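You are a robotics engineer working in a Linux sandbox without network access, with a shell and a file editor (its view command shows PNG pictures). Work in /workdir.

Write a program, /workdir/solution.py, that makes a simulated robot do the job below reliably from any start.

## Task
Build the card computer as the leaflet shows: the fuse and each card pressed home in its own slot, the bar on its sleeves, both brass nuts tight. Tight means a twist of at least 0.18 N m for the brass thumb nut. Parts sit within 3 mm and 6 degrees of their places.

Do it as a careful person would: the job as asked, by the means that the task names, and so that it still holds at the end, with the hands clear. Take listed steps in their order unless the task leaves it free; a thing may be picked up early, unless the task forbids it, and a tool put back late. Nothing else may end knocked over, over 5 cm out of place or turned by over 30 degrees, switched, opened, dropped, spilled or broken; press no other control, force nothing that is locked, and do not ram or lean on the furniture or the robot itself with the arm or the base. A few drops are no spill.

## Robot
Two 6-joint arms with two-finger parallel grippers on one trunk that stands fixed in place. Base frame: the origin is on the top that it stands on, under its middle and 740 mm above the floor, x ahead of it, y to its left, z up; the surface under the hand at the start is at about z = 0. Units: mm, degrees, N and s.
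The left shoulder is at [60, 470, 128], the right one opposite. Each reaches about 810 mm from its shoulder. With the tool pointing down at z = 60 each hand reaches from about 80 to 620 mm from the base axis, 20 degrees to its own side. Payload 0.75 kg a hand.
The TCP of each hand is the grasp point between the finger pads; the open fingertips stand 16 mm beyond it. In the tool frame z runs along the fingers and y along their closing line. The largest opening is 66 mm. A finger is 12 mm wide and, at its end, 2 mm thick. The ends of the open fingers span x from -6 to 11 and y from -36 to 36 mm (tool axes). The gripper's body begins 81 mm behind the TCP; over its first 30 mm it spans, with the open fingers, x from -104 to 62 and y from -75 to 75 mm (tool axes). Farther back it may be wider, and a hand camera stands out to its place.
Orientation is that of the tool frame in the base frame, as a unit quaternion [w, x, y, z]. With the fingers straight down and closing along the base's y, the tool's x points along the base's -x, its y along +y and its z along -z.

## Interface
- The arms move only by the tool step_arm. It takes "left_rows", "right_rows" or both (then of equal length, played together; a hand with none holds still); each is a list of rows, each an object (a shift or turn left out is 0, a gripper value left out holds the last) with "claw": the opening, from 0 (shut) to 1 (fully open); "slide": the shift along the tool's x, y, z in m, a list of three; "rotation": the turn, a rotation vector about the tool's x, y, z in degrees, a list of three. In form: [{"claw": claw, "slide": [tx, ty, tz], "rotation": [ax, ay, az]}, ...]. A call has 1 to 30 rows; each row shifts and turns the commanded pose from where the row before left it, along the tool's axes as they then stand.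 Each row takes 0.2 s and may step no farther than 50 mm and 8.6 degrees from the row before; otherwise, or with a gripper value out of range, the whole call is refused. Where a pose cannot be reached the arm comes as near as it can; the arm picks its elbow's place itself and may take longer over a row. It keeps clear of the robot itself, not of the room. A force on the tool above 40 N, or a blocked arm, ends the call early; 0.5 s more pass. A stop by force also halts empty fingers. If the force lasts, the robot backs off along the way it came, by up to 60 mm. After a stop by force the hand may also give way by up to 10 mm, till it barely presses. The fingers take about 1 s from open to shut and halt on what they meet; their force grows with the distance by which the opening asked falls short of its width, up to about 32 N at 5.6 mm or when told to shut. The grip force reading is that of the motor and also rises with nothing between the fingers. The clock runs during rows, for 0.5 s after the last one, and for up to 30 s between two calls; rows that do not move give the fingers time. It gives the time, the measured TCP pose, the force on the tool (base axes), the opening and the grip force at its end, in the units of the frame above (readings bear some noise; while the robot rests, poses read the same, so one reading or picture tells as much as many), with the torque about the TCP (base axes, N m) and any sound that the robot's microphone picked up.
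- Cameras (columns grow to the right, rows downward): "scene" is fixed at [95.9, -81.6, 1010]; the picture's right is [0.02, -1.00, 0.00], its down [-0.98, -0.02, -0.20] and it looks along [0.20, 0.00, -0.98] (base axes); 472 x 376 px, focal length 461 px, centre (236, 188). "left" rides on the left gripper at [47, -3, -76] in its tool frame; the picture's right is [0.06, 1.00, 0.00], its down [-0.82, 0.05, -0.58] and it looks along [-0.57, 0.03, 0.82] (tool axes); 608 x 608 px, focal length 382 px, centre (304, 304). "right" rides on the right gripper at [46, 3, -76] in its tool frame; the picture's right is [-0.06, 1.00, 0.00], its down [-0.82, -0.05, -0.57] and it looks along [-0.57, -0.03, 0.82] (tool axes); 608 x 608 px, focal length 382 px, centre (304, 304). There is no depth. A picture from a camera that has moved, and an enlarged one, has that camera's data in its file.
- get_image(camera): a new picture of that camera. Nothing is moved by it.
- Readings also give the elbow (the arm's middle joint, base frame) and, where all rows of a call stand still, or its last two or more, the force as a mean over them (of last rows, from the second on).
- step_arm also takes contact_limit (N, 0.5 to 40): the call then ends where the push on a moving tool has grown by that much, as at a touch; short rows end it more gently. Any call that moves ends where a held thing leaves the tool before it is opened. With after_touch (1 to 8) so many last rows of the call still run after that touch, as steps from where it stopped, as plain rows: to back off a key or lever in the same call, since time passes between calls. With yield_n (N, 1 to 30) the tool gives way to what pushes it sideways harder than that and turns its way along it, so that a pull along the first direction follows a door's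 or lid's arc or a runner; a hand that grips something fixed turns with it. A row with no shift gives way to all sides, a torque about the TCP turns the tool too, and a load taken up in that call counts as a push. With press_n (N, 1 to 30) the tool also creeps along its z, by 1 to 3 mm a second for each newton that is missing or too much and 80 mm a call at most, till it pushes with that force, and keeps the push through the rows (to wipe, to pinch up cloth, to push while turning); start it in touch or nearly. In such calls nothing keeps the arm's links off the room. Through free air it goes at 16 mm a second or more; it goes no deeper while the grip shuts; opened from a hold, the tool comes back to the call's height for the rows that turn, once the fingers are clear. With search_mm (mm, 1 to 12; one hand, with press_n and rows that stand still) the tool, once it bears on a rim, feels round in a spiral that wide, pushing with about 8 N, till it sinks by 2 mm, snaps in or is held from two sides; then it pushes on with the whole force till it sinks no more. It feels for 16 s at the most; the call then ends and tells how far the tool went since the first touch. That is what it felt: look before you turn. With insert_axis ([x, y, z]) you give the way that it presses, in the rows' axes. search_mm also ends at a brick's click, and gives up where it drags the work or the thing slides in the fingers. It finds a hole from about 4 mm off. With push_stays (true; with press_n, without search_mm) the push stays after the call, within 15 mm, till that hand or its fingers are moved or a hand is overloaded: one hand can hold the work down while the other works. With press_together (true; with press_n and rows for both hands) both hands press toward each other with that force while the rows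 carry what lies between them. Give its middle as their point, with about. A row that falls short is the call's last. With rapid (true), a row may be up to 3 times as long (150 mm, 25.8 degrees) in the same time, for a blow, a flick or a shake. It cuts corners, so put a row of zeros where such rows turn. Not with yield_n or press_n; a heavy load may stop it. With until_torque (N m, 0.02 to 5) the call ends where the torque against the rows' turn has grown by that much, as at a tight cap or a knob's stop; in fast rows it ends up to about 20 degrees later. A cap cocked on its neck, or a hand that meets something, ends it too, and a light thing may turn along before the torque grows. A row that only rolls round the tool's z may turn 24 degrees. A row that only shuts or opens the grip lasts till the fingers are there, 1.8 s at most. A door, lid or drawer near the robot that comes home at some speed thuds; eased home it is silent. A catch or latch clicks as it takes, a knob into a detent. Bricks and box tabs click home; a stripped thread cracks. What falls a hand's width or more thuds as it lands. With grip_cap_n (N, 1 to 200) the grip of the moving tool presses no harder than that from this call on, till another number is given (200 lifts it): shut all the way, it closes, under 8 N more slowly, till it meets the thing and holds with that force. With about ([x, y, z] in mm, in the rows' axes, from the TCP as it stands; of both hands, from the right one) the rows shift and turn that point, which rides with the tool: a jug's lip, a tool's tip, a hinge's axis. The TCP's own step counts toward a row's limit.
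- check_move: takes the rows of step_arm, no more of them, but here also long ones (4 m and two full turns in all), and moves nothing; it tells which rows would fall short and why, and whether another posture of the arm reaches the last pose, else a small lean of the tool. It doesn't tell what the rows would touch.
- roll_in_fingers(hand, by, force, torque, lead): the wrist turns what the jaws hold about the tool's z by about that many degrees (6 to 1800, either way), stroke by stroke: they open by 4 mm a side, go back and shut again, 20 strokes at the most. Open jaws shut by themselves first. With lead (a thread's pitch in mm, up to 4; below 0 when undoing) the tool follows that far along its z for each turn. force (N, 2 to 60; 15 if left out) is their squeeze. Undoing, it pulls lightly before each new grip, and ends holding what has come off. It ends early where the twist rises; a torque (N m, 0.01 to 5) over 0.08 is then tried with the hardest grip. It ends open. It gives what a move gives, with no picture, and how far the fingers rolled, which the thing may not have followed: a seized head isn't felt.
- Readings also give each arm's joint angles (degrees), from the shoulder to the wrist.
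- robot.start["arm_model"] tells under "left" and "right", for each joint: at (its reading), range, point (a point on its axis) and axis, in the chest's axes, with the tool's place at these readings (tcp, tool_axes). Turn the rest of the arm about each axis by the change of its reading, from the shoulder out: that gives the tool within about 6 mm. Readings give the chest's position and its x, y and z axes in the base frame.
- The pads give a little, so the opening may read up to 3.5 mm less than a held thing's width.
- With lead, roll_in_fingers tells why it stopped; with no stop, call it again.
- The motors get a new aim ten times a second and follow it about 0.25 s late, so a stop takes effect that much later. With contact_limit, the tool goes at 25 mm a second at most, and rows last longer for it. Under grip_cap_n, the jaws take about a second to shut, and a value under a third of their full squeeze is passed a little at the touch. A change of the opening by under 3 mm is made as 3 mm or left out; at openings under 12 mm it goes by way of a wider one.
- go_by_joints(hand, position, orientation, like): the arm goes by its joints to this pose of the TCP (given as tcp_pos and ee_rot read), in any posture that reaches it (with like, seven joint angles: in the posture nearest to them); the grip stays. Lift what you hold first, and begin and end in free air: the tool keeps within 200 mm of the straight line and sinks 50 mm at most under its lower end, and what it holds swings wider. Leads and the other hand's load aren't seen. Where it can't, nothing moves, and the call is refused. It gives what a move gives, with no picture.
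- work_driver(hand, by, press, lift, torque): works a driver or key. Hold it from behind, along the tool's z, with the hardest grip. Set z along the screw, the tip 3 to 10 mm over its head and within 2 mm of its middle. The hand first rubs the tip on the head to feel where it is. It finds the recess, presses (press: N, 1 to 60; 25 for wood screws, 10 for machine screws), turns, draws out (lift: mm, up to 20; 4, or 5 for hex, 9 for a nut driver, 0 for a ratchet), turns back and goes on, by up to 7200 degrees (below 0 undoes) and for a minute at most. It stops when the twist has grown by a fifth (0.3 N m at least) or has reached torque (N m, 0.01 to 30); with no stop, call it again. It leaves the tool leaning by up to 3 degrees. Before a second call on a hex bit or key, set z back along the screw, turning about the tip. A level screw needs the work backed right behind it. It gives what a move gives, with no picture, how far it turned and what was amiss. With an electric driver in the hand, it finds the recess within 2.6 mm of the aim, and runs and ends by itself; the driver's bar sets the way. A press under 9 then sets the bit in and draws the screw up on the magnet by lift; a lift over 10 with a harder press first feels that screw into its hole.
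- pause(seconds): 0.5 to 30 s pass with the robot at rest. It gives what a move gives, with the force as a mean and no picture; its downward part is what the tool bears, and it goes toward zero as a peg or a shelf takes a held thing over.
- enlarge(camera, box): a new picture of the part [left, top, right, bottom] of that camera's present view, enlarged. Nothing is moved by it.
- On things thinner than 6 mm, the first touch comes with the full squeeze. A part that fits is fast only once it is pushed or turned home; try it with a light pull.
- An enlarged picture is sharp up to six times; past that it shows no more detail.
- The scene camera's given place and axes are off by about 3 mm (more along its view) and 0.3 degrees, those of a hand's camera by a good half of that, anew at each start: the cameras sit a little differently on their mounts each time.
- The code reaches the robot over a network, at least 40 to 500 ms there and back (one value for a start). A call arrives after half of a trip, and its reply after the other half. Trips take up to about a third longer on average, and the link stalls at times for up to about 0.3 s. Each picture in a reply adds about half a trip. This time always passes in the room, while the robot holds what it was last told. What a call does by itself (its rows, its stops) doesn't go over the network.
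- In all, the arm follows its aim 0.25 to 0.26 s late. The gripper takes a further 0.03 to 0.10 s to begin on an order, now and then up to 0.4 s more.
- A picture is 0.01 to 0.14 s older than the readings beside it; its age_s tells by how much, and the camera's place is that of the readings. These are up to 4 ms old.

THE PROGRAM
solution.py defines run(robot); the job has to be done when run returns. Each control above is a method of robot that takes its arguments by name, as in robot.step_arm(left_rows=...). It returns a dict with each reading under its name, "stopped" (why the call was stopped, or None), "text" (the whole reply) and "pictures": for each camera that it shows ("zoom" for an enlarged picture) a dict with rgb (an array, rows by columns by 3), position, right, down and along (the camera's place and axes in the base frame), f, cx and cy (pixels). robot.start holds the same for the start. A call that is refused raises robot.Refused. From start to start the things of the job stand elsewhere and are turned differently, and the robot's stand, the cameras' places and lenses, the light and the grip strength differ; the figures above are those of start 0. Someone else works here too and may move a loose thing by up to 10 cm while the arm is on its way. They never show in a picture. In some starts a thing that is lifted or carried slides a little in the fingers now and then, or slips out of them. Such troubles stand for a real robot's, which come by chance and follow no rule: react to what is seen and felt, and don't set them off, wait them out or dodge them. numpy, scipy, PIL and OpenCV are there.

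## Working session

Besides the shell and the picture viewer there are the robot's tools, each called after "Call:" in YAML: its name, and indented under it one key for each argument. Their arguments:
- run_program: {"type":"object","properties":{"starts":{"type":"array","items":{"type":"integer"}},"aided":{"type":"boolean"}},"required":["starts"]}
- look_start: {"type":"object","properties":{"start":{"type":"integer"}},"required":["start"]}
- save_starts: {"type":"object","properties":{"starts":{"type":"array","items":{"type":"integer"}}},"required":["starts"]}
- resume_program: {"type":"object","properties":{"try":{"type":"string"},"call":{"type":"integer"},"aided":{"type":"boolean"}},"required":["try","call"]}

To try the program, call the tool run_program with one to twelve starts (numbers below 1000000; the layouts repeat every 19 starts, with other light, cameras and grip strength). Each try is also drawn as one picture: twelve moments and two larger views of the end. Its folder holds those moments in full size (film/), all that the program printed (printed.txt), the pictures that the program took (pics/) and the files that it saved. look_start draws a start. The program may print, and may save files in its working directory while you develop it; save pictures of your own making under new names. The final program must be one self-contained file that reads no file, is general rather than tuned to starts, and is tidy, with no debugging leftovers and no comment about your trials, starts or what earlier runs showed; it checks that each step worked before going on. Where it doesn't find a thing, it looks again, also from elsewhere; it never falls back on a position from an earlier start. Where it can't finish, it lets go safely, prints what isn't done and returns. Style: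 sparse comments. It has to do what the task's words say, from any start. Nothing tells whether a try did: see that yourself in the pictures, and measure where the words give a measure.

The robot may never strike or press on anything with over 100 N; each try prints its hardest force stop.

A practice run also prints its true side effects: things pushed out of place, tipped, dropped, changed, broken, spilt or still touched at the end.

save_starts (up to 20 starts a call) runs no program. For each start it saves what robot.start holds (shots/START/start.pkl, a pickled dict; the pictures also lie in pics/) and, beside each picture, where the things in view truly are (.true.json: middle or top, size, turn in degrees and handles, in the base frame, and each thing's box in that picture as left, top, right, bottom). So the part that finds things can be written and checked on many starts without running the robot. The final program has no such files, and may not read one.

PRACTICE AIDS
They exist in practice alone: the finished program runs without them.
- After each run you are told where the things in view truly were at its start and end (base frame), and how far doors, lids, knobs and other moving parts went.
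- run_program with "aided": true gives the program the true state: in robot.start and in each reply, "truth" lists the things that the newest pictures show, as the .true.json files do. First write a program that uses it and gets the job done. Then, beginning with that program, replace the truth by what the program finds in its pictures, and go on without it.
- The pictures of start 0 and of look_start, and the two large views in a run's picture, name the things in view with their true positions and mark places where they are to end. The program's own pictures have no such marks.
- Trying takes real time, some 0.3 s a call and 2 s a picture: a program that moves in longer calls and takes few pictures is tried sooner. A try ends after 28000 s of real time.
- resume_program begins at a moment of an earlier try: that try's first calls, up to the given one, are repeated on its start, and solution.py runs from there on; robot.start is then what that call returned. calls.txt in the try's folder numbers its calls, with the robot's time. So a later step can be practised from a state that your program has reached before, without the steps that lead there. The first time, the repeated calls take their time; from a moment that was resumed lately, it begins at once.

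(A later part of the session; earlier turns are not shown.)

```bash
cd /workdir; wc -l src/*.py dev/*.py; cat dev/build.sh; cat src/a_geom.py
```

```text
   158 src/a_geom.py
   182 src/b_parts.py
   240 src/c_vision.py
   296 src/d_arm.py
   108 src/e_bench.py
   357 src/f_job.py
    21 dev/b2.py
    45 dev/base0.py
    36 dev/board_fit.py
    39 dev/coarse.py
    17 dev/col.py
    16 dev/cover.py
    16 dev/e1.py
     4 dev/e10.py
     6 dev/e11.py
     7 dev/e12.py
    28 dev/e2.py
    19 dev/e3.py
    30 dev/e4.py
    21 dev/e5.py
    22 dev/e6.py
    18 dev/e7.py
    17 dev/e8.py
    12 dev/e9.py
    87 dev/fit.py
    24 dev/k1.py
    20 dev/k2.py
    11 dev/k3.py
    42 dev/lib.py
    14 dev/m5.py
    28 dev/m_finger.py
    35 dev/m_parts.py
    16 dev/m_parts2.py
    18 dev/m_parts3.py
    10 dev/m_parts4.py
    37 dev/measure.py
     7 dev/mos.py
    11 dev/mp.py
     5 dev/r6.py
     6 dev/r6b.py
    35 dev/reach.py
    15 dev/sfm.py
     8 dev/show.py
    18 dev/t1.py
    18 dev/t10.py
    13 dev/t11.py
    15 dev/t12.py
    18 dev/t13.py
    41 dev/t2.py
    16 dev/t3.py
    11 dev/t4.py
    22 dev/t5.py
    22 dev/t6.py
    26 dev/t7.py
    13 dev/t8.py
    14 dev/t9.py
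    85 dev/trace.py
     6 dev/v1.py
     5 dev/v2.py
    12 dev/views6.py
  2499 total
#!/bin/bash
# build.sh [extra files] : concatenates src/*.py (minus z_*) and extras into solution.py
cd /workdir; cat src/*.py "$@" > solution.py; python3 -m py_compile solution.py
"""Builds the card computer: cards, fuse, sleeves, bar and nuts, in the leaflet's order.

All poses are 4x4 matrices in the frame of the computer's base plate (mm, degrees): x runs from the
processor slot to the serial slot and z = 0 is the bench. The hand cameras are located by fitting
edge models to their pictures, and the same fits keep correcting the arms' readings.
"""
import collections
import functools
import itertools

import cv2
import numpy as np
from numpy.linalg import inv, norm
from scipy.spatial import ConvexHull
from scipy.spatial.transform import Rotation

UP = np.array([0.0, 0.0, 1.0])


class Trouble(Exception):
    pass


# ---------------------------------------------------------------- poses

def frame(x=0.0, y=0.0, z=0.0, rx=0.0, ry=0.0, rz=0.0):
    T = np.eye(4)
    T[:3, :3] = cv2.Rodrigues(np.radians([rx, ry, rz]))[0]
    T[:3, 3] = x, y, z
    return T


def with_axes(point, axes):
    T = frame(*point)
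    T[:3, :3] = Rotation.from_matrix(np.transpose(axes)).as_matrix()
    return T


def turn_of(R):
    return Rotation.from_matrix(R[:3, :3]).as_rotvec(degrees=True)


def gap(A, B):
    """Shift and turn that take pose A to pose B."""
    return np.r_[B[:3, 3] - A[:3, 3], turn_of(B[:3, :3] @ A[:3, :3].T)]


def moved(T, change):
    out = frame(0, 0, 0, *np.r_[change, 0, 0, 0][3:6]) @ T
    out[:3, 3] = T[:3, 3] + change[:3]
    return out


def raised(T, dz):
    return moved(T, [0, 0, dz])


def line(start, end, step, turn=6.0):
    change = gap(start, end)
    count = int(max(1, np.ceil(norm(change[:3]) / step), np.ceil(norm(change[3:]) / turn)))
    return [moved(start, change * (i + 1) / count) for i in range(count)]


def apply(T, points):
    return np.asarray(points, float) @ T[:3, :3].T + T[:3, 3]


def heading(T):
    return np.degrees(np.arctan2(T[1, 0], T[0, 0]))


def lean(T):
    return np.degrees(np.arccos(np.clip(T[2, 2], -1, 1)))


def unit(v):
    return v / (norm(v, axis=-1, keepdims=True) + 1e-12)


def angle_about(axis, a, b):
    return np.degrees(np.arctan2(np.linalg.det([axis, a, b]), a @ b - (a @ axis) * (b @ axis)))


def hand_pose(point, yaw, tilt=0.0):
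    """Fingers down, camera facing yaw; a tilt swings the fingers forward about their closing line."""
    return frame(*point, rz=yaw) @ frame(ry=180) @ frame(ry=-tilt)


# ---------------------------------------------------------------- solid models

class Piece:
    """A convex solid of one colour. Edges of a plain piece are not looked for."""

    def __init__(self, points, colour, plain=False):
        self.points = np.array(points, float)
        self.colour = colour
        hull = ConvexHull(self.points)
        faces = hull.equations
        self.triangles = self.points[hull.simplices]
        self.planes = np.unique(faces.round(4) + 0.0, axis=0)
        self.edges = []
        for i, around in enumerate([] if plain else hull.neighbors):
            for k, j in enumerate(around):
                if j > i and faces[i, :3] @ faces[j, :3] < 0.9999:
                    ends = self.points[np.delete(hull.simplices[i], k)]
                    self.edges.append(np.vstack([ends, faces[i, :3], faces[j, :3]]))

    def surface(self, spacing):
        points = []
        for corners in self.triangles:
            n = int(norm(corners - np.roll(corners, 1, 0), axis=1).max() / spacing * 1.3) + 1
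            points.append(np.array([(i, j, n - i - j) for i in range(n + 1) for j in range(n + 1 - i)]) / n @ corners)
        points = np.vstack([self.points] + points)
        return np.vstack([self.points, points[np.unique((points / spacing).round(), axis=0, return_index=True)[1]]])


def box(xs, ys, zs, colour, plain=False):
    return Piece(list(itertools.product(xs, ys, zs)), colour, plain)


def bevelled(xs, ys, zs, bevel, colour):
    corners = box(xs, ys, zs, colour, True).points
    inward = bevel * np.sign(corners.mean(0) - corners)
    return Piece(np.vstack([corners + inward * (1 - axis) for axis in np.eye(3)]), colour)


def cylinder(x, y, radius, zs, colour, plain=False, sides=24):
    a = np.linspace(0, 2 * np.pi, sides, endpoint=False)
    r = radius * 2 / (1 + np.cos(np.pi / sides))
    return Piece([(x + r * np.cos(t), y + r * np.sin(t), z) for t in a for z in zs], colour, plain)


class Shape:
    def __init__(self, pieces):
        self.pieces = pieces
        self.points = np.vstack([p.points for p in pieces])
        self.planes = np.vstack([p.planes for p in pieces]).astype(np.float32)
        counts = [len(p.planes) for p in pieces]
        self.first = np.cumsum([0] + counts[:-1])
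        self.owner = np.repeat(np.arange(len(pieces)), counts)
        self.colours = np.array([p.colour for p in pieces], float)
        self.edges = np.array([e for p in pieces for e in p.edges]).reshape(-1, 4, 3)

    def cast(self, pose, origin, rays):
        """Distance to the solid along each ray, and the shaded colour there."""
        back = inv(pose)
        slope = (rays @ back[:3, :3].T).astype(np.float32) @ self.planes[:, :3].T
        slope[np.abs(slope) < 1e-7] = 1e-7
        t = -(self.planes @ np.r_[apply(back, origin), 1]).astype(np.float32) / slope
        entering = np.where(slope < 0, t, -np.inf)
        enter = np.maximum.reduceat(entering, self.first, axis=1)
        leave = np.minimum.reduceat(np.where(slope > 0, t, np.inf), self.first, axis=1)
        enter[(enter > leave) | (enter < 0)] = np.inf
        piece = enter.argmin(1)
        face = np.where(self.owner == piece[:, None], entering, -np.inf).argmax(1)
        shade = 0.62 + 0.38 * (self.planes[face, :3] @ pose[2, :3])
        return enter.min(1), self.colours[piece] * shade[:, None]
```

```bash
cd /workdir; cat src/b_parts.py
```

```text
# ---------------------------------------------------------------- the parts

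BENCH, STEEL, GREEN, DARK, CREAM = (101, 120, 135), (180, 182, 184), (35, 100, 60), (42, 41, 41), (205, 203, 190)
BRASS, FUSE_GREEN = (205, 155, 35), (40, 150, 50)
BACKDROPS = np.array([BENCH, (100, 55, 68)])
CARD_COLOURS = {"processor": (190, 50, 50), "memory": (45, 85, 160), "program": (180, 140, 30),
                "video": (205, 203, 190), "sound": (100, 60, 155), "serial": (220, 115, 40)}
SLOT_X = {name: 32.0 * (i - 2.5) for i, name in enumerate(CARD_COLOURS)}
ROD_X, ROD_TOP, BOARD_TOP, GUIDE_TOP = 112.0, 109.5, 9.5, 52.0
SOCKET = np.array([-112.05, -42.1, 26.2])

# Hue, saturation and value ranges, after white balance on the bench.
TINTS = {"bench": ((188, 222), (0.13, 0.42), (45, 200)), "pink": ((325, 372), (0.18, 0.62), (45, 256)),
         "processor": ((350, 372), (0.55, 1), (70, 256)), "memory": ((208, 232), (0.46, 1), (60, 256)),
         "program": ((34, 62), (0.42, 1), (70, 256)), "video": ((0, 360), (0, 0.2), (135, 256)),
         "sound": ((252, 292), (0.3, 1), (55, 256)), "serial": ((13, 32), (0.52, 1), (80, 256)),
         "brass": ((30, 70), (0.16, 1), (70, 256)), "fuse": ((100, 140), (0.35, 1), (85, 256)),
         "steel": ((0, 360), (0, 0.15), (85, 256)), "black": ((0, 360), (0, 1), (0, 48))}


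def board_pieces():
    pieces = [box((-131.6, 131.6), (-71.6, 71.6), (0, 3), STEEL), box((-126, 126), (-60.1, 60.1), (7.9, BOARD_TOP), GREEN),
              box(SOCKET[0] + np.array([-5.9, 5.9]), SOCKET[1] + np.array([-16.8, 16.8]), (BOARD_TOP, SOCKET[2]), DARK)]
    for name, x in SLOT_X.items():
        pieces += [box((x - 4.85, x + 4.85), (-31.5, 42.2), (BOARD_TOP, 20.6), DARK),
                   box((x - 13.3, x - 4.85), (-23.8, 33.9), (BOARD_TOP, 20), CARD_COLOURS[name])]
    slots = list(SLOT_X.values())
    for s in (-1, 1):
        pieces.append(box((-92, 92), (51.5 * s, 55.1 * s), (BOARD_TOP, GUIDE_TOP), CREAM))
        pieces += [box((x - 1.1, x + 1.1), (46.7 * s, 51.5 * s), (BOARD_TOP, GUIDE_TOP - 5), (70, 70, 65), True) for x in slots]
        for a, b in zip([-93.1] + slots, slots + [93.1]):
            top = [(a + (3.1 if a > -90 else 1.1), GUIDE_TOP), (b - (3.1 if b < 90 else 1.1), GUIDE_TOP)]
            outline = top + [(x, z) for x in (a + 1.1, b - 1.1) for z in (BOARD_TOP, GUIDE_TOP - 4)]
            pieces.append(Piece([(x, y * s, z) for x, z in outline for y in (46.5, 51.5)], CREAM))
        pieces.append(cylinder(ROD_X * s, 0, 3, (BOARD_TOP, ROD_TOP), (130, 135, 130), True, 8))
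    return pieces


def both_fingers(points, width):
    return [np.array(points) * [1, s, 1] + [0, s * width / 2, 0] for s in (-1, 1)]


def finger_outline(width):
    """The fingers as their own camera sees them, with only their three sharp outlines as edges."""
    corners = [(-1.6, 0, 15.75), (7.55, 0, 15.75), (-21.75, 5.6, -40), (7.55, 4.65, 15.75), (15.05, 19.1, -20),
               (15.05, 3.6, -20), (-21.75, 27, -40), (-1.6, 4.65, 15.75)]
    fingers = both_fingers(corners, width)
    shape = Shape([Piece(p, DARK, True) for p in fingers])
    shape.edges = np.array([[p[a], p[b], (0.6, 0, -0.8), (-0.6, 0, 0.8)] for p in fingers for a, b in ((0, 1), (0, 2), (3, 4))])
    return shape


def finger_blind(width):
    """A generous hull of both fingers."""
    blade = [(x, y, 17) for x in (-2.5, 9) for y in (-0.8, 5)] + [(17, 3, -20), (17, 22, -20), (-30, 6, -60), (-30, 36, -60)]
    knuckle = [(x, y, z) for x, z in ((17, -20), (25, -28), (29, -42), (20, -66), (-30, -66)) for y in (5, 40)]
    return Shape([Piece(p, DARK, True) for part in (blade, knuckle) for p in both_fingers(part, width)])


def hand_pieces(width):
    """Hulls of the fingers, their rail, the two cameras and the wrist."""
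    blade = [(x, y, 15.75) for x in (-1.6, 7.6) for y in (0, 2.5)] + [(x, y, -20) for x in (-15, 16) for y in (3, 17)]
    knuckle = [(x, y, z) for xs, ys, z in (((-15, 16), (3, 17), -20), ((-28, 31), (4, 27), -48), ((-29, 30), (4, 28), -81))
               for x in xs for y in ys]
    rail = [(x * i, y * j, z) for x, y in ((22, 76), (35, 42)) for i in (-1, 1) for j in (-1, 1) for z in (-81, -108)]
    return ([Piece(p, DARK, True) for part in (blade, knuckle) for p in both_fingers(part, width)]
            + [Piece(rail, DARK, True), box((20, 63), (-11, 11), (-101, -78), DARK, True),
               box((-119, -35), (-24, 24), (-145, -93), DARK, True), box((-42, 42), (-42, 42), (-240, -108), DARK, True)])


class Grip:
    """A way to hold a part: the point between the fingertips, the hand's direction, and the width there."""

    def __init__(self, point, yaw, tilt, width=0.0, room=0.0, cost=0.0, pad=(3, 0, 11), axes=np.eye(4)):
        self.pose = axes @ hand_pose(point, yaw, tilt) @ inv(frame(*pad))
        self.width, self.opening, self.cost = width, width + room, cost


def upright_grips(height, yaws, tilts, width, room):
    """Grips from above. The camera sees best when the fingers are swung back a little."""
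    return [Grip((0, 0, height), yaw, tilt, width, room, abs(tilt + 10) / 25 + max(tilt, 0) / 12) for yaw in yaws for tilt in tilts]


def flat_grips(points, yaws, tilts, width, room, cost=0.0):
    """Grips on a part that lies on either face. A point is x, y and the fingertips' depth below the part's middle."""
    return [Grip((x, y, 6.6 * np.cos(np.radians(abs(tilt) - 45)) - depth), yaw, tilt, width, room, cost + abs(tilt) / 60,
                 axes=frame(rz=face) @ frame(ry=90)) for face in (0, 180) for x, y, depth in points for yaw in yaws for tilt in tilts]


def pushes(point, yaws):
    """Ways to press on a point with the shut fingers."""
    return [Grip(point, yaw, tilt, cost=abs(tilt) / 8, pad=(3 + 4.6 * np.sign(tilt), 0, 15.75)) for yaw in yaws for tilt in range(-40, 41, 5)]


class Part:
    """Something to be fitted. Its frame is at its foot, and its first piece is the one that its tint shows."""

    twins = [frame()]           # turns that leave it the same
    spread = [6, 6, 1.2, 0.3, 1, 6]
    tip = (0, 0, 0)             # what has to meet its place
    pull = 15.0                 # lift that frees it from its holder
    catch = 2.5                 # height over its place down to which a light push takes it
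    feel = 8.0                  # that push
    least = 0.7                 # share of its edges that a picture has to show
    span = 170.0
    awkward = np.inf            # cost of a grip from which it pays to set the part down elsewhere first
    presses, moves = [], 0

    def __init__(self, name, tint, pieces, goal):
        self.name, self.tint, self.shape, self.goal = name, tint, Shape(pieces), goal
        self.centre = self.shape.pieces[0].points.mean(0)
        self.surface = np.vstack([piece.surface(6) for piece in pieces])
        self.pose = self.held = None
        self.done = False

    def place(self):
        return apply(self.pose, self.centre)


class Card(Part):
    pull, entry, catch, feel, least, span = 45.0, 30.5, 9.0, 10.0, 0.5, 240.0
    tip = (0, 0, 8)
    restings = [[frame(z=6, rz=a) @ frame(ry=-2) for a in range(-90, 90, 10)]]
    grips = upright_grips(66, (-90, 90), range(-40, 46, 5), 12, 11)
    presses = pushes((0, 3, 76), (-90, 90))

    def __init__(self, name):
        pieces = [bevelled((-6, 6), (-25, 25), (58, 76), 1.3, CARD_COLOURS[name]), box((-0.8, 0.8), (-50, 50), (8, 61.8), GREEN),
                  box((-0.8, 0.8), (-25, 34), (0, 8), (150, 115, 40))]
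        super().__init__(f"{name} card", name, pieces, frame(SLOT_X[name], 0, 13.8))


class Fuse(Part):
    entry, catch, feel, awkward = 12.2, 9.5, 10.0, 10.0
    tip = (0, 0, -12)
    twins = [frame(), frame(rz=180)]
    restings = [[frame(z=z, rz=a) @ frame(ry=90) for a in range(0, 360, 15)] for z in (4.4, 4.4 + BOARD_TOP)]
    spread = [5, 5, 5, 9, 9, 9]
    grips = (flat_grips([(-11, 0, 3.2)], (0, 180), range(-55, 56, 5), 29, 12)
             + flat_grips([(-4.3, y, 3.2) for y in (-8.5, 8.5)], (-90, 90), range(-30, 41, 10), 33, 12, 1.0))
    presses = pushes((0, 0, 20.8), range(0, 360, 90))

    def __init__(self):
        pieces = [box((-4.1, 4.1), (-14.5, 14.5), (0, 20.8), FUSE_GREEN)]
        pieces += [box((-0.4, 0.4), (4.5 * s, 12.4 * s), (-12.1, 0), STEEL) for s in (-1, 1)]
        super().__init__("fuse", "fuse", pieces, frame(*SOCKET))


class Sleeve(Part):
    pull, entry, awkward = 32.0, 100.0, 26.0
    twins = [frame(rz=a) for a in range(0, 360, 15)]
    restings = [[frame()], [frame(z=6)]]
    spread = [6, 6, 1.2, 0.5, 0.5, 0.01]
    grips = upright_grips(66, range(0, 360, 15), range(-50, 61, 10), 14, 18)

    def __init__(self, x):
        super().__init__("sleeve", "black", [cylinder(0, 0, 6.95, (0, 81), (25, 25, 25))], frame(x, 0, BOARD_TOP))


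class Bar(Part):
    entry, span = 19.0, 300.0
    twins = [frame(), frame(rz=180)]
    restings = [[frame(z=14, rz=a) for a in range(-90, 90, 2)]]
    spread = [12, 6, 1.5, 0.5, 0.3, 4]
    grips = upright_grips(4.5, (0, 180), range(-20, 31, 10), 20, 16)

    def __init__(self):
        pieces = [box((-124, 124), (-10, 10), (0, 8), STEEL)] + [cylinder(x, 0, 3.3, (7.9, 8.02), DARK, sides=10) for x in (-ROD_X, ROD_X)]
        super().__init__("bar", "steel", pieces, frame(0, 0, BOARD_TOP + 81))


class Nut(Part):
    entry, catch, feel, awkward = 11.0, 10.0, 5.0, 16.0
    twins = [frame(rz=a) for a in range(0, 360, 15)]
    restings = [[frame()]]
    spread = [6, 6, 1.2, 0.5, 0.5, 0.01]
    grips = [Grip((0, 0, 9), yaw, 0, 24.6, 16, pad=(0, 0, 10)) for yaw in range(0, 360, 15)]

    def __init__(self, x):
        pieces = [cylinder(0, 0, 12.3, (5, 13), BRASS), cylinder(0, 0, 6.5, (0, 5), BRASS, True, 12)]
        super().__init__("nut", "brass", pieces, frame(x, 0, BOARD_TOP + 89))
```

```bash
cd /workdir; cat src/c_vision.py
```

```text
# ---------------------------------------------------------------- fitting models to pictures

class View:
    """A picture, the camera's pose, and the solids that hide part of it."""

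    def __init__(self, picture, pose, blinds=(), gains=1.0):
        self.rgb = np.clip(picture["rgb"] * gains, 0, 255).astype(np.uint8)
        self.tones = cv2.GaussianBlur(16 * np.sqrt(self.rgb.astype(np.float32)), (0, 0), 0.9)
        self.f = picture["f"]
        self.centre = np.array([picture["cx"], picture["cy"]]) - 0.5
        self.size = np.array(self.rgb.shape[1::-1])
        self.pose = pose
        self.blinds = list(blinds)

    def project(self, points):
        local = apply(inv(self.pose), points)
        depth = np.maximum(local[..., 2], 1e-3)
        return local[..., :2] / depth[..., None] * self.f + self.centre, depth

    def rays(self, pixels):
        flat = (pixels - self.centre) / self.f
        return unit(np.c_[flat, np.ones(len(flat))]) @ self.pose[:3, :3].T

    def shows(self, points, margin=4):
        pixels, depth = self.project(points)
        inside = (depth > 15) & (pixels > margin).all(1) & (pixels < self.size - margin).all(1)
        for shape, place in self.blinds:
            sight = apply(inv(self.pose), points[inside])
            hit = shape.cast(place, np.zeros(3), unit(sight))[0]
            inside[inside] = hit > norm(sight, axis=1)
        return inside

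    def render(self, scene, pixels):
        rays = self.rays(pixels)
        distance = np.full(len(rays), np.inf)
        colour = np.tile(np.array(BENCH, float), (len(rays), 1))
        for shape, pose in scene:
            d, c = shape.cast(pose, self.pose[:3, 3], rays)
            nearer = d < distance
            distance[nearer], colour[nearer] = d[nearer], c[nearer]
        return distance, colour

    def sample(self, image, pixels):
        pixels = pixels.astype(np.float32)
        return cv2.remap(image, pixels[..., 0], pixels[..., 1], cv2.INTER_LINEAR, borderMode=cv2.BORDER_REPLICATE)

    def mask(self, tint):
        return tinted(self.rgb, *TINTS[tint])

    def blobs(self, tint):
        """Convex outlines of the patches of a tint."""
        mask, found = self.mask(tint), []
        for closing, opening in ((3, 1), (3, 5), (11, 3)):
            patches = cv2.morphologyEx(mask, cv2.MORPH_CLOSE, np.ones((closing, closing)))
            patches = cv2.morphologyEx(patches, cv2.MORPH_OPEN, np.ones((opening, opening)))
            contours = cv2.findContours(patches, cv2.RETR_LIST, cv2.CHAIN_APPROX_SIMPLE)[0]
            hulls = [outline(c[:, 0]) for c in contours if cv2.contourArea(c, True) < -25]
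            found += [h for h in hulls if all(overlap(h, other) < 0.8 for other in found)]
        return found

    def at_height(self, pixel, z):
        ray = self.rays(np.array([pixel]))[0]
        return self.pose[:3, 3] + ray * (z - self.pose[2, 3]) / min(ray[2], -0.05)


def tinted(rgb, hues, saturations, values):
    hue, saturation, value = cv2.split(cv2.cvtColor(cv2.GaussianBlur(rgb, (0, 0), 0.7).astype(np.float32), cv2.COLOR_RGB2HSV))
    return (((hue - hues[0]) % 360 <= hues[1] - hues[0]) & (saturation >= saturations[0]) & (saturation <= saturations[1])
            & (value >= values[0]) & (value <= values[1])).astype(np.uint8)


def white_balance(pictures):
    """Channel gains that give the bench its usual colour."""
    bench = np.vstack([p["rgb"][tinted(p["rgb"], (180, 235), (0.1, 0.5), (60, 220)) > 0] for p in pictures])
    return BENCH / np.median(bench, axis=0) if len(bench) > 5000 else np.ones(3)


def outline(pixels):
    return cv2.convexHull(np.float32(pixels))[:, 0]


def middle(hull):
    m = cv2.moments(hull)
    return np.array([m["m10"], m["m01"]]) / m["m00"] if m["m00"] > 1 else hull.mean(0)


def overlap(a, b):
    both = max(cv2.intersectConvexConvex(a, b)[0], 0)
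    return both / max(cv2.contourArea(a) + cv2.contourArea(b) - both, both, 1)


def expected_edges(view, shape, pose, scene):
    """Points on the model's visible edges, with the colour steps that each may show."""
    eye = view.pose[:3, 3]
    a, b = apply(pose, shape.edges[:, 0]), apply(pose, shape.edges[:, 1])
    normals = shape.edges[:, 2:] @ pose[:3, :3].T
    facing = (normals * (eye - a)[:, None]).sum(2) > 0
    crease = (normals[:, 0] * normals[:, 1]).sum(1) < 0.6
    usable = np.where(crease, facing.any(1), facing[:, 0] != facing[:, 1])
    span = norm(np.cross(b - a, unit(eye - a)), axis=1) * view.f / norm(eye - (a + b) / 2, axis=1)
    count = np.where(usable, np.minimum(np.round(span / 6 + 0.25), 40), 0).astype(int)
    edge = np.repeat(np.arange(len(a)), count)
    rank = np.arange(len(edge)) - np.repeat(np.cumsum(count) - count, count)
    along = 0.05 + 0.9 * (rank + 0.5) / count[edge]
    points = a[edge] + (b - a)[edge] * along[:, None]
    keep = view.shows(points)
    edge, along, points = edge[keep], along[keep], points[keep]
    pixels = view.project(points)[0]
    tangent = unit(view.project(points + 0.1 * unit(b - a)[edge])[0] - pixels)
    across = tangent[:, ::-1] * [-1, 1]
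    distance, colour = view.render([(shape, pose)] + scene, np.vstack([pixels + 1.2 * across, pixels - 1.2 * across]))
    tones = 16 * np.sqrt(np.where(np.isinf(distance)[:, None, None], BACKDROPS, colour[:, None])).reshape(2, -1, len(BACKDROPS), 3)
    own = norm(points - eye, axis=1)
    step = tones[0] - tones[1]
    keep = (distance.reshape(2, -1).min(0) > own - 2.5 - 0.015 * own) & (norm(step[:, 0], axis=1) > 24)
    return edge[keep], along[keep], points[keep], across[keep], unit(step[keep])


def edge_candidates(view, points, across, step, reach):
    """Offsets (px) and strengths of the best matching steps across each expected edge."""
    pixels, depth = view.project(points)
    limit = np.maximum(reach * view.f / depth, 2.5)
    half = min(int(limit.max()) + 3, 120)
    offsets = np.arange(-half, half + 1.0)
    line = pixels[:, None] + across[:, None] * offsets[:, None]
    side = across[:, None, ::-1] * [1.5, -1.5]
    profile = sum(view.sample(view.tones, line + k * side) for k in (-1, 0, 1)) / 3
    change = (profile[:, 2:] - profile[:, :-2]) / 2
    response = (change @ step.transpose(0, 2, 1)).max(2)
    left, mid, right = response[:, :-2], response[:, 1:-1], response[:, 2:]
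    likeness = mid / (norm(change[:, 1:-1], axis=2) + 1e-6)
    peak = (mid >= left) & (mid > right) & (mid > 2.5) & (np.abs(offsets[2:-2]) < limit[:, None])
    strength = np.where(peak, likeness ** 2 * mid / (np.abs(mid) + 10), 0)
    exact = offsets[2:-2] + np.where(peak, 0.5 * (left - right) / np.minimum(left - 2 * mid + right, -1e-6), 0)
    best = np.argsort(-strength, axis=1)[:, :5]
    return np.take_along_axis(exact, best, 1), np.take_along_axis(strength, best, 1)


SCATTERED = np.random.default_rng(0).normal(size=(500, 6)) * np.linspace(0.3, 1.4, 500)[:, None]


class Fit:
    def __init__(self, pose, score=0.0, count=0, information=None):
        self.pose, self.score, self.count, self.information = pose, score, count, information


def fit_model(shape, guess, views, scene, spread, pivot=None, reach=6.0):
    """Moves the model from the guess until its edges lie on those in the pictures.

    spread is the guess's standard deviation along and about the axes of the pivot, or its covariance.
    The score is the share of the expected edges that were found.
    """
    pivot = guess if pivot is None else pivot
    prior = inv(spread if np.ndim(spread) == 2 else np.diag(np.square(np.array(spread, float))))
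    x = np.zeros(6)

    def posed(state):
        return pivot @ frame(*state) @ inv(pivot) @ guess

    stages = [reach] + [r for r in (7.0, 3.0, 1.5) if r < 0.8 * reach] + [1.2]
    for stage, radius in enumerate(stages):
        pose, rows = posed(x), []
        for view in views:
            edge, _, points, across, step = expected_edges(view, shape, pose, scene)
            if len(edge) < 3:
                continue
            pixels, depth = view.project(points)
            shifted = [view.project(apply(posed(x + d) @ inv(pose), points))[0] for d in 0.01 * np.eye(6)]
            slope = np.stack([((s - pixels) * across).sum(1) / 0.01 for s in shifted], 1)
            found, strength = edge_candidates(view, points, across, step, radius)
            scale = depth / view.f
            weight = 1 / ((0.6 * scale) ** 2 + (0.12 ** 2 + (0.35 * scale) ** 2) * np.bincount(edge)[edge])
            rows.append((slope * scale[:, None], found * scale[:, None], strength, scale, weight))
        if sum(len(r[0]) for r in rows) < 12:
            return Fit(guess)
        J, found, strength, scale, weight = (np.concatenate(c) for c in zip(*rows))

        def support(dx, blur):
            miss = found - (J @ dx)[:, None]
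            return strength * np.exp(-0.5 * (miss / np.maximum(blur, 0.8 * scale)[:, None]) ** 2)

        def merit(dx, blur):
            return support(dx, blur).max(1) @ np.sqrt(weight) * np.exp(-0.01 * (x + dx) @ prior @ (x + dx))

        def refined(dx):
            for blur in np.geomspace(radius / 4, radius / 9, 6):
                share = support(dx, blur)
                share /= share.sum(1, keepdims=True) + 0.08
                information = J.T @ (J * (share.sum(1) * weight)[:, None])
                dx = np.linalg.solve(information + prior, J.T @ ((share * found).sum(1) * weight) - prior @ x)
            return dx, information

        starts = [np.zeros(6)]
        if stage == 0:
            starts += sorted(SCATTERED @ np.linalg.cholesky(inv(prior)).T, key=lambda d: -merit(d, radius / 7))[:12]
        dx, information = max(map(refined, starts), key=lambda r: merit(r[0], radius / 12))
        x = x + dx
    near = np.abs(found - (J @ dx)[:, None]) < np.maximum(0.45, 1.3 * scale)[:, None]
    return Fit(posed(x), (near & (strength > 0.15)).any(1).mean(), len(J), information)


def board_guesses(view):
    """Poses of the board, the likeliest first, from pairs of its coloured slot labels."""
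    labels = [(np.array([x - 9, 5, 20]), [view.at_height(middle(b), 20) for b in view.blobs(name)])
              for name, x in SLOT_X.items() if name != "video"]
    guesses = []
    for (a, seen_a), (b, seen_b) in itertools.combinations([l for l in labels if l[1]], 2):
        for p, q in itertools.product(seen_a, seen_b):
            scale = norm(q - p) / norm(b - a)
            if norm(b - a) > 60 and 0.8 < scale < 1.25:
                T = frame(*(p + q) / 2, rz=np.degrees(np.arctan2(*(q - p)[1::-1])))
                misses = [norm(seen - apply(T, scale * (c - (a + b) / 2)), axis=1).min() for c, seen in labels if seen]
                guesses.append((np.exp(-np.square(misses) / 100).sum(), T @ frame(*-(a + b) / 2)))
    best = [T for votes, T in sorted(guesses, key=lambda g: -g[0])[:2] if votes > 2.6]
    return [T @ frame(y=y) for T in best for y in (0, -18, 18)]


def part_guesses(part, view, scene):
    """Resting poses in which the part would cover a patch of its tint that the scene doesn't account for."""
    guesses, body = [], part.shape.pieces[0].points
    for blob in view.blobs(part.tint):
        centre, area, trials = middle(blob), cv2.contourArea(blob), []
        if tinted(view.render(scene, centre[None])[1][None], *TINTS[part.tint]).any():
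            continue
        for restings in part.restings:
            for resting in restings:
                own = apply(resting, body.mean(0))
                pose = moved(resting, view.at_height(centre, own[2]) - own)
                hull = outline(view.project(apply(pose, body))[0])
                if resting is restings[0] and not 0.15 < area / max(cv2.contourArea(hull), 1) < 4:
                    break
                trials.append((overlap(hull, blob), pose))
        trials.sort(key=lambda t: -t[0])
        kept = []
        for match, pose in trials:
            if match > max(0.4, 0.75 * trials[0][0]) and all(norm(gap(pose, T)[3:]) > 50 for _, T in kept):
                kept.append((match, pose))
        guesses += kept
    return guesses
```

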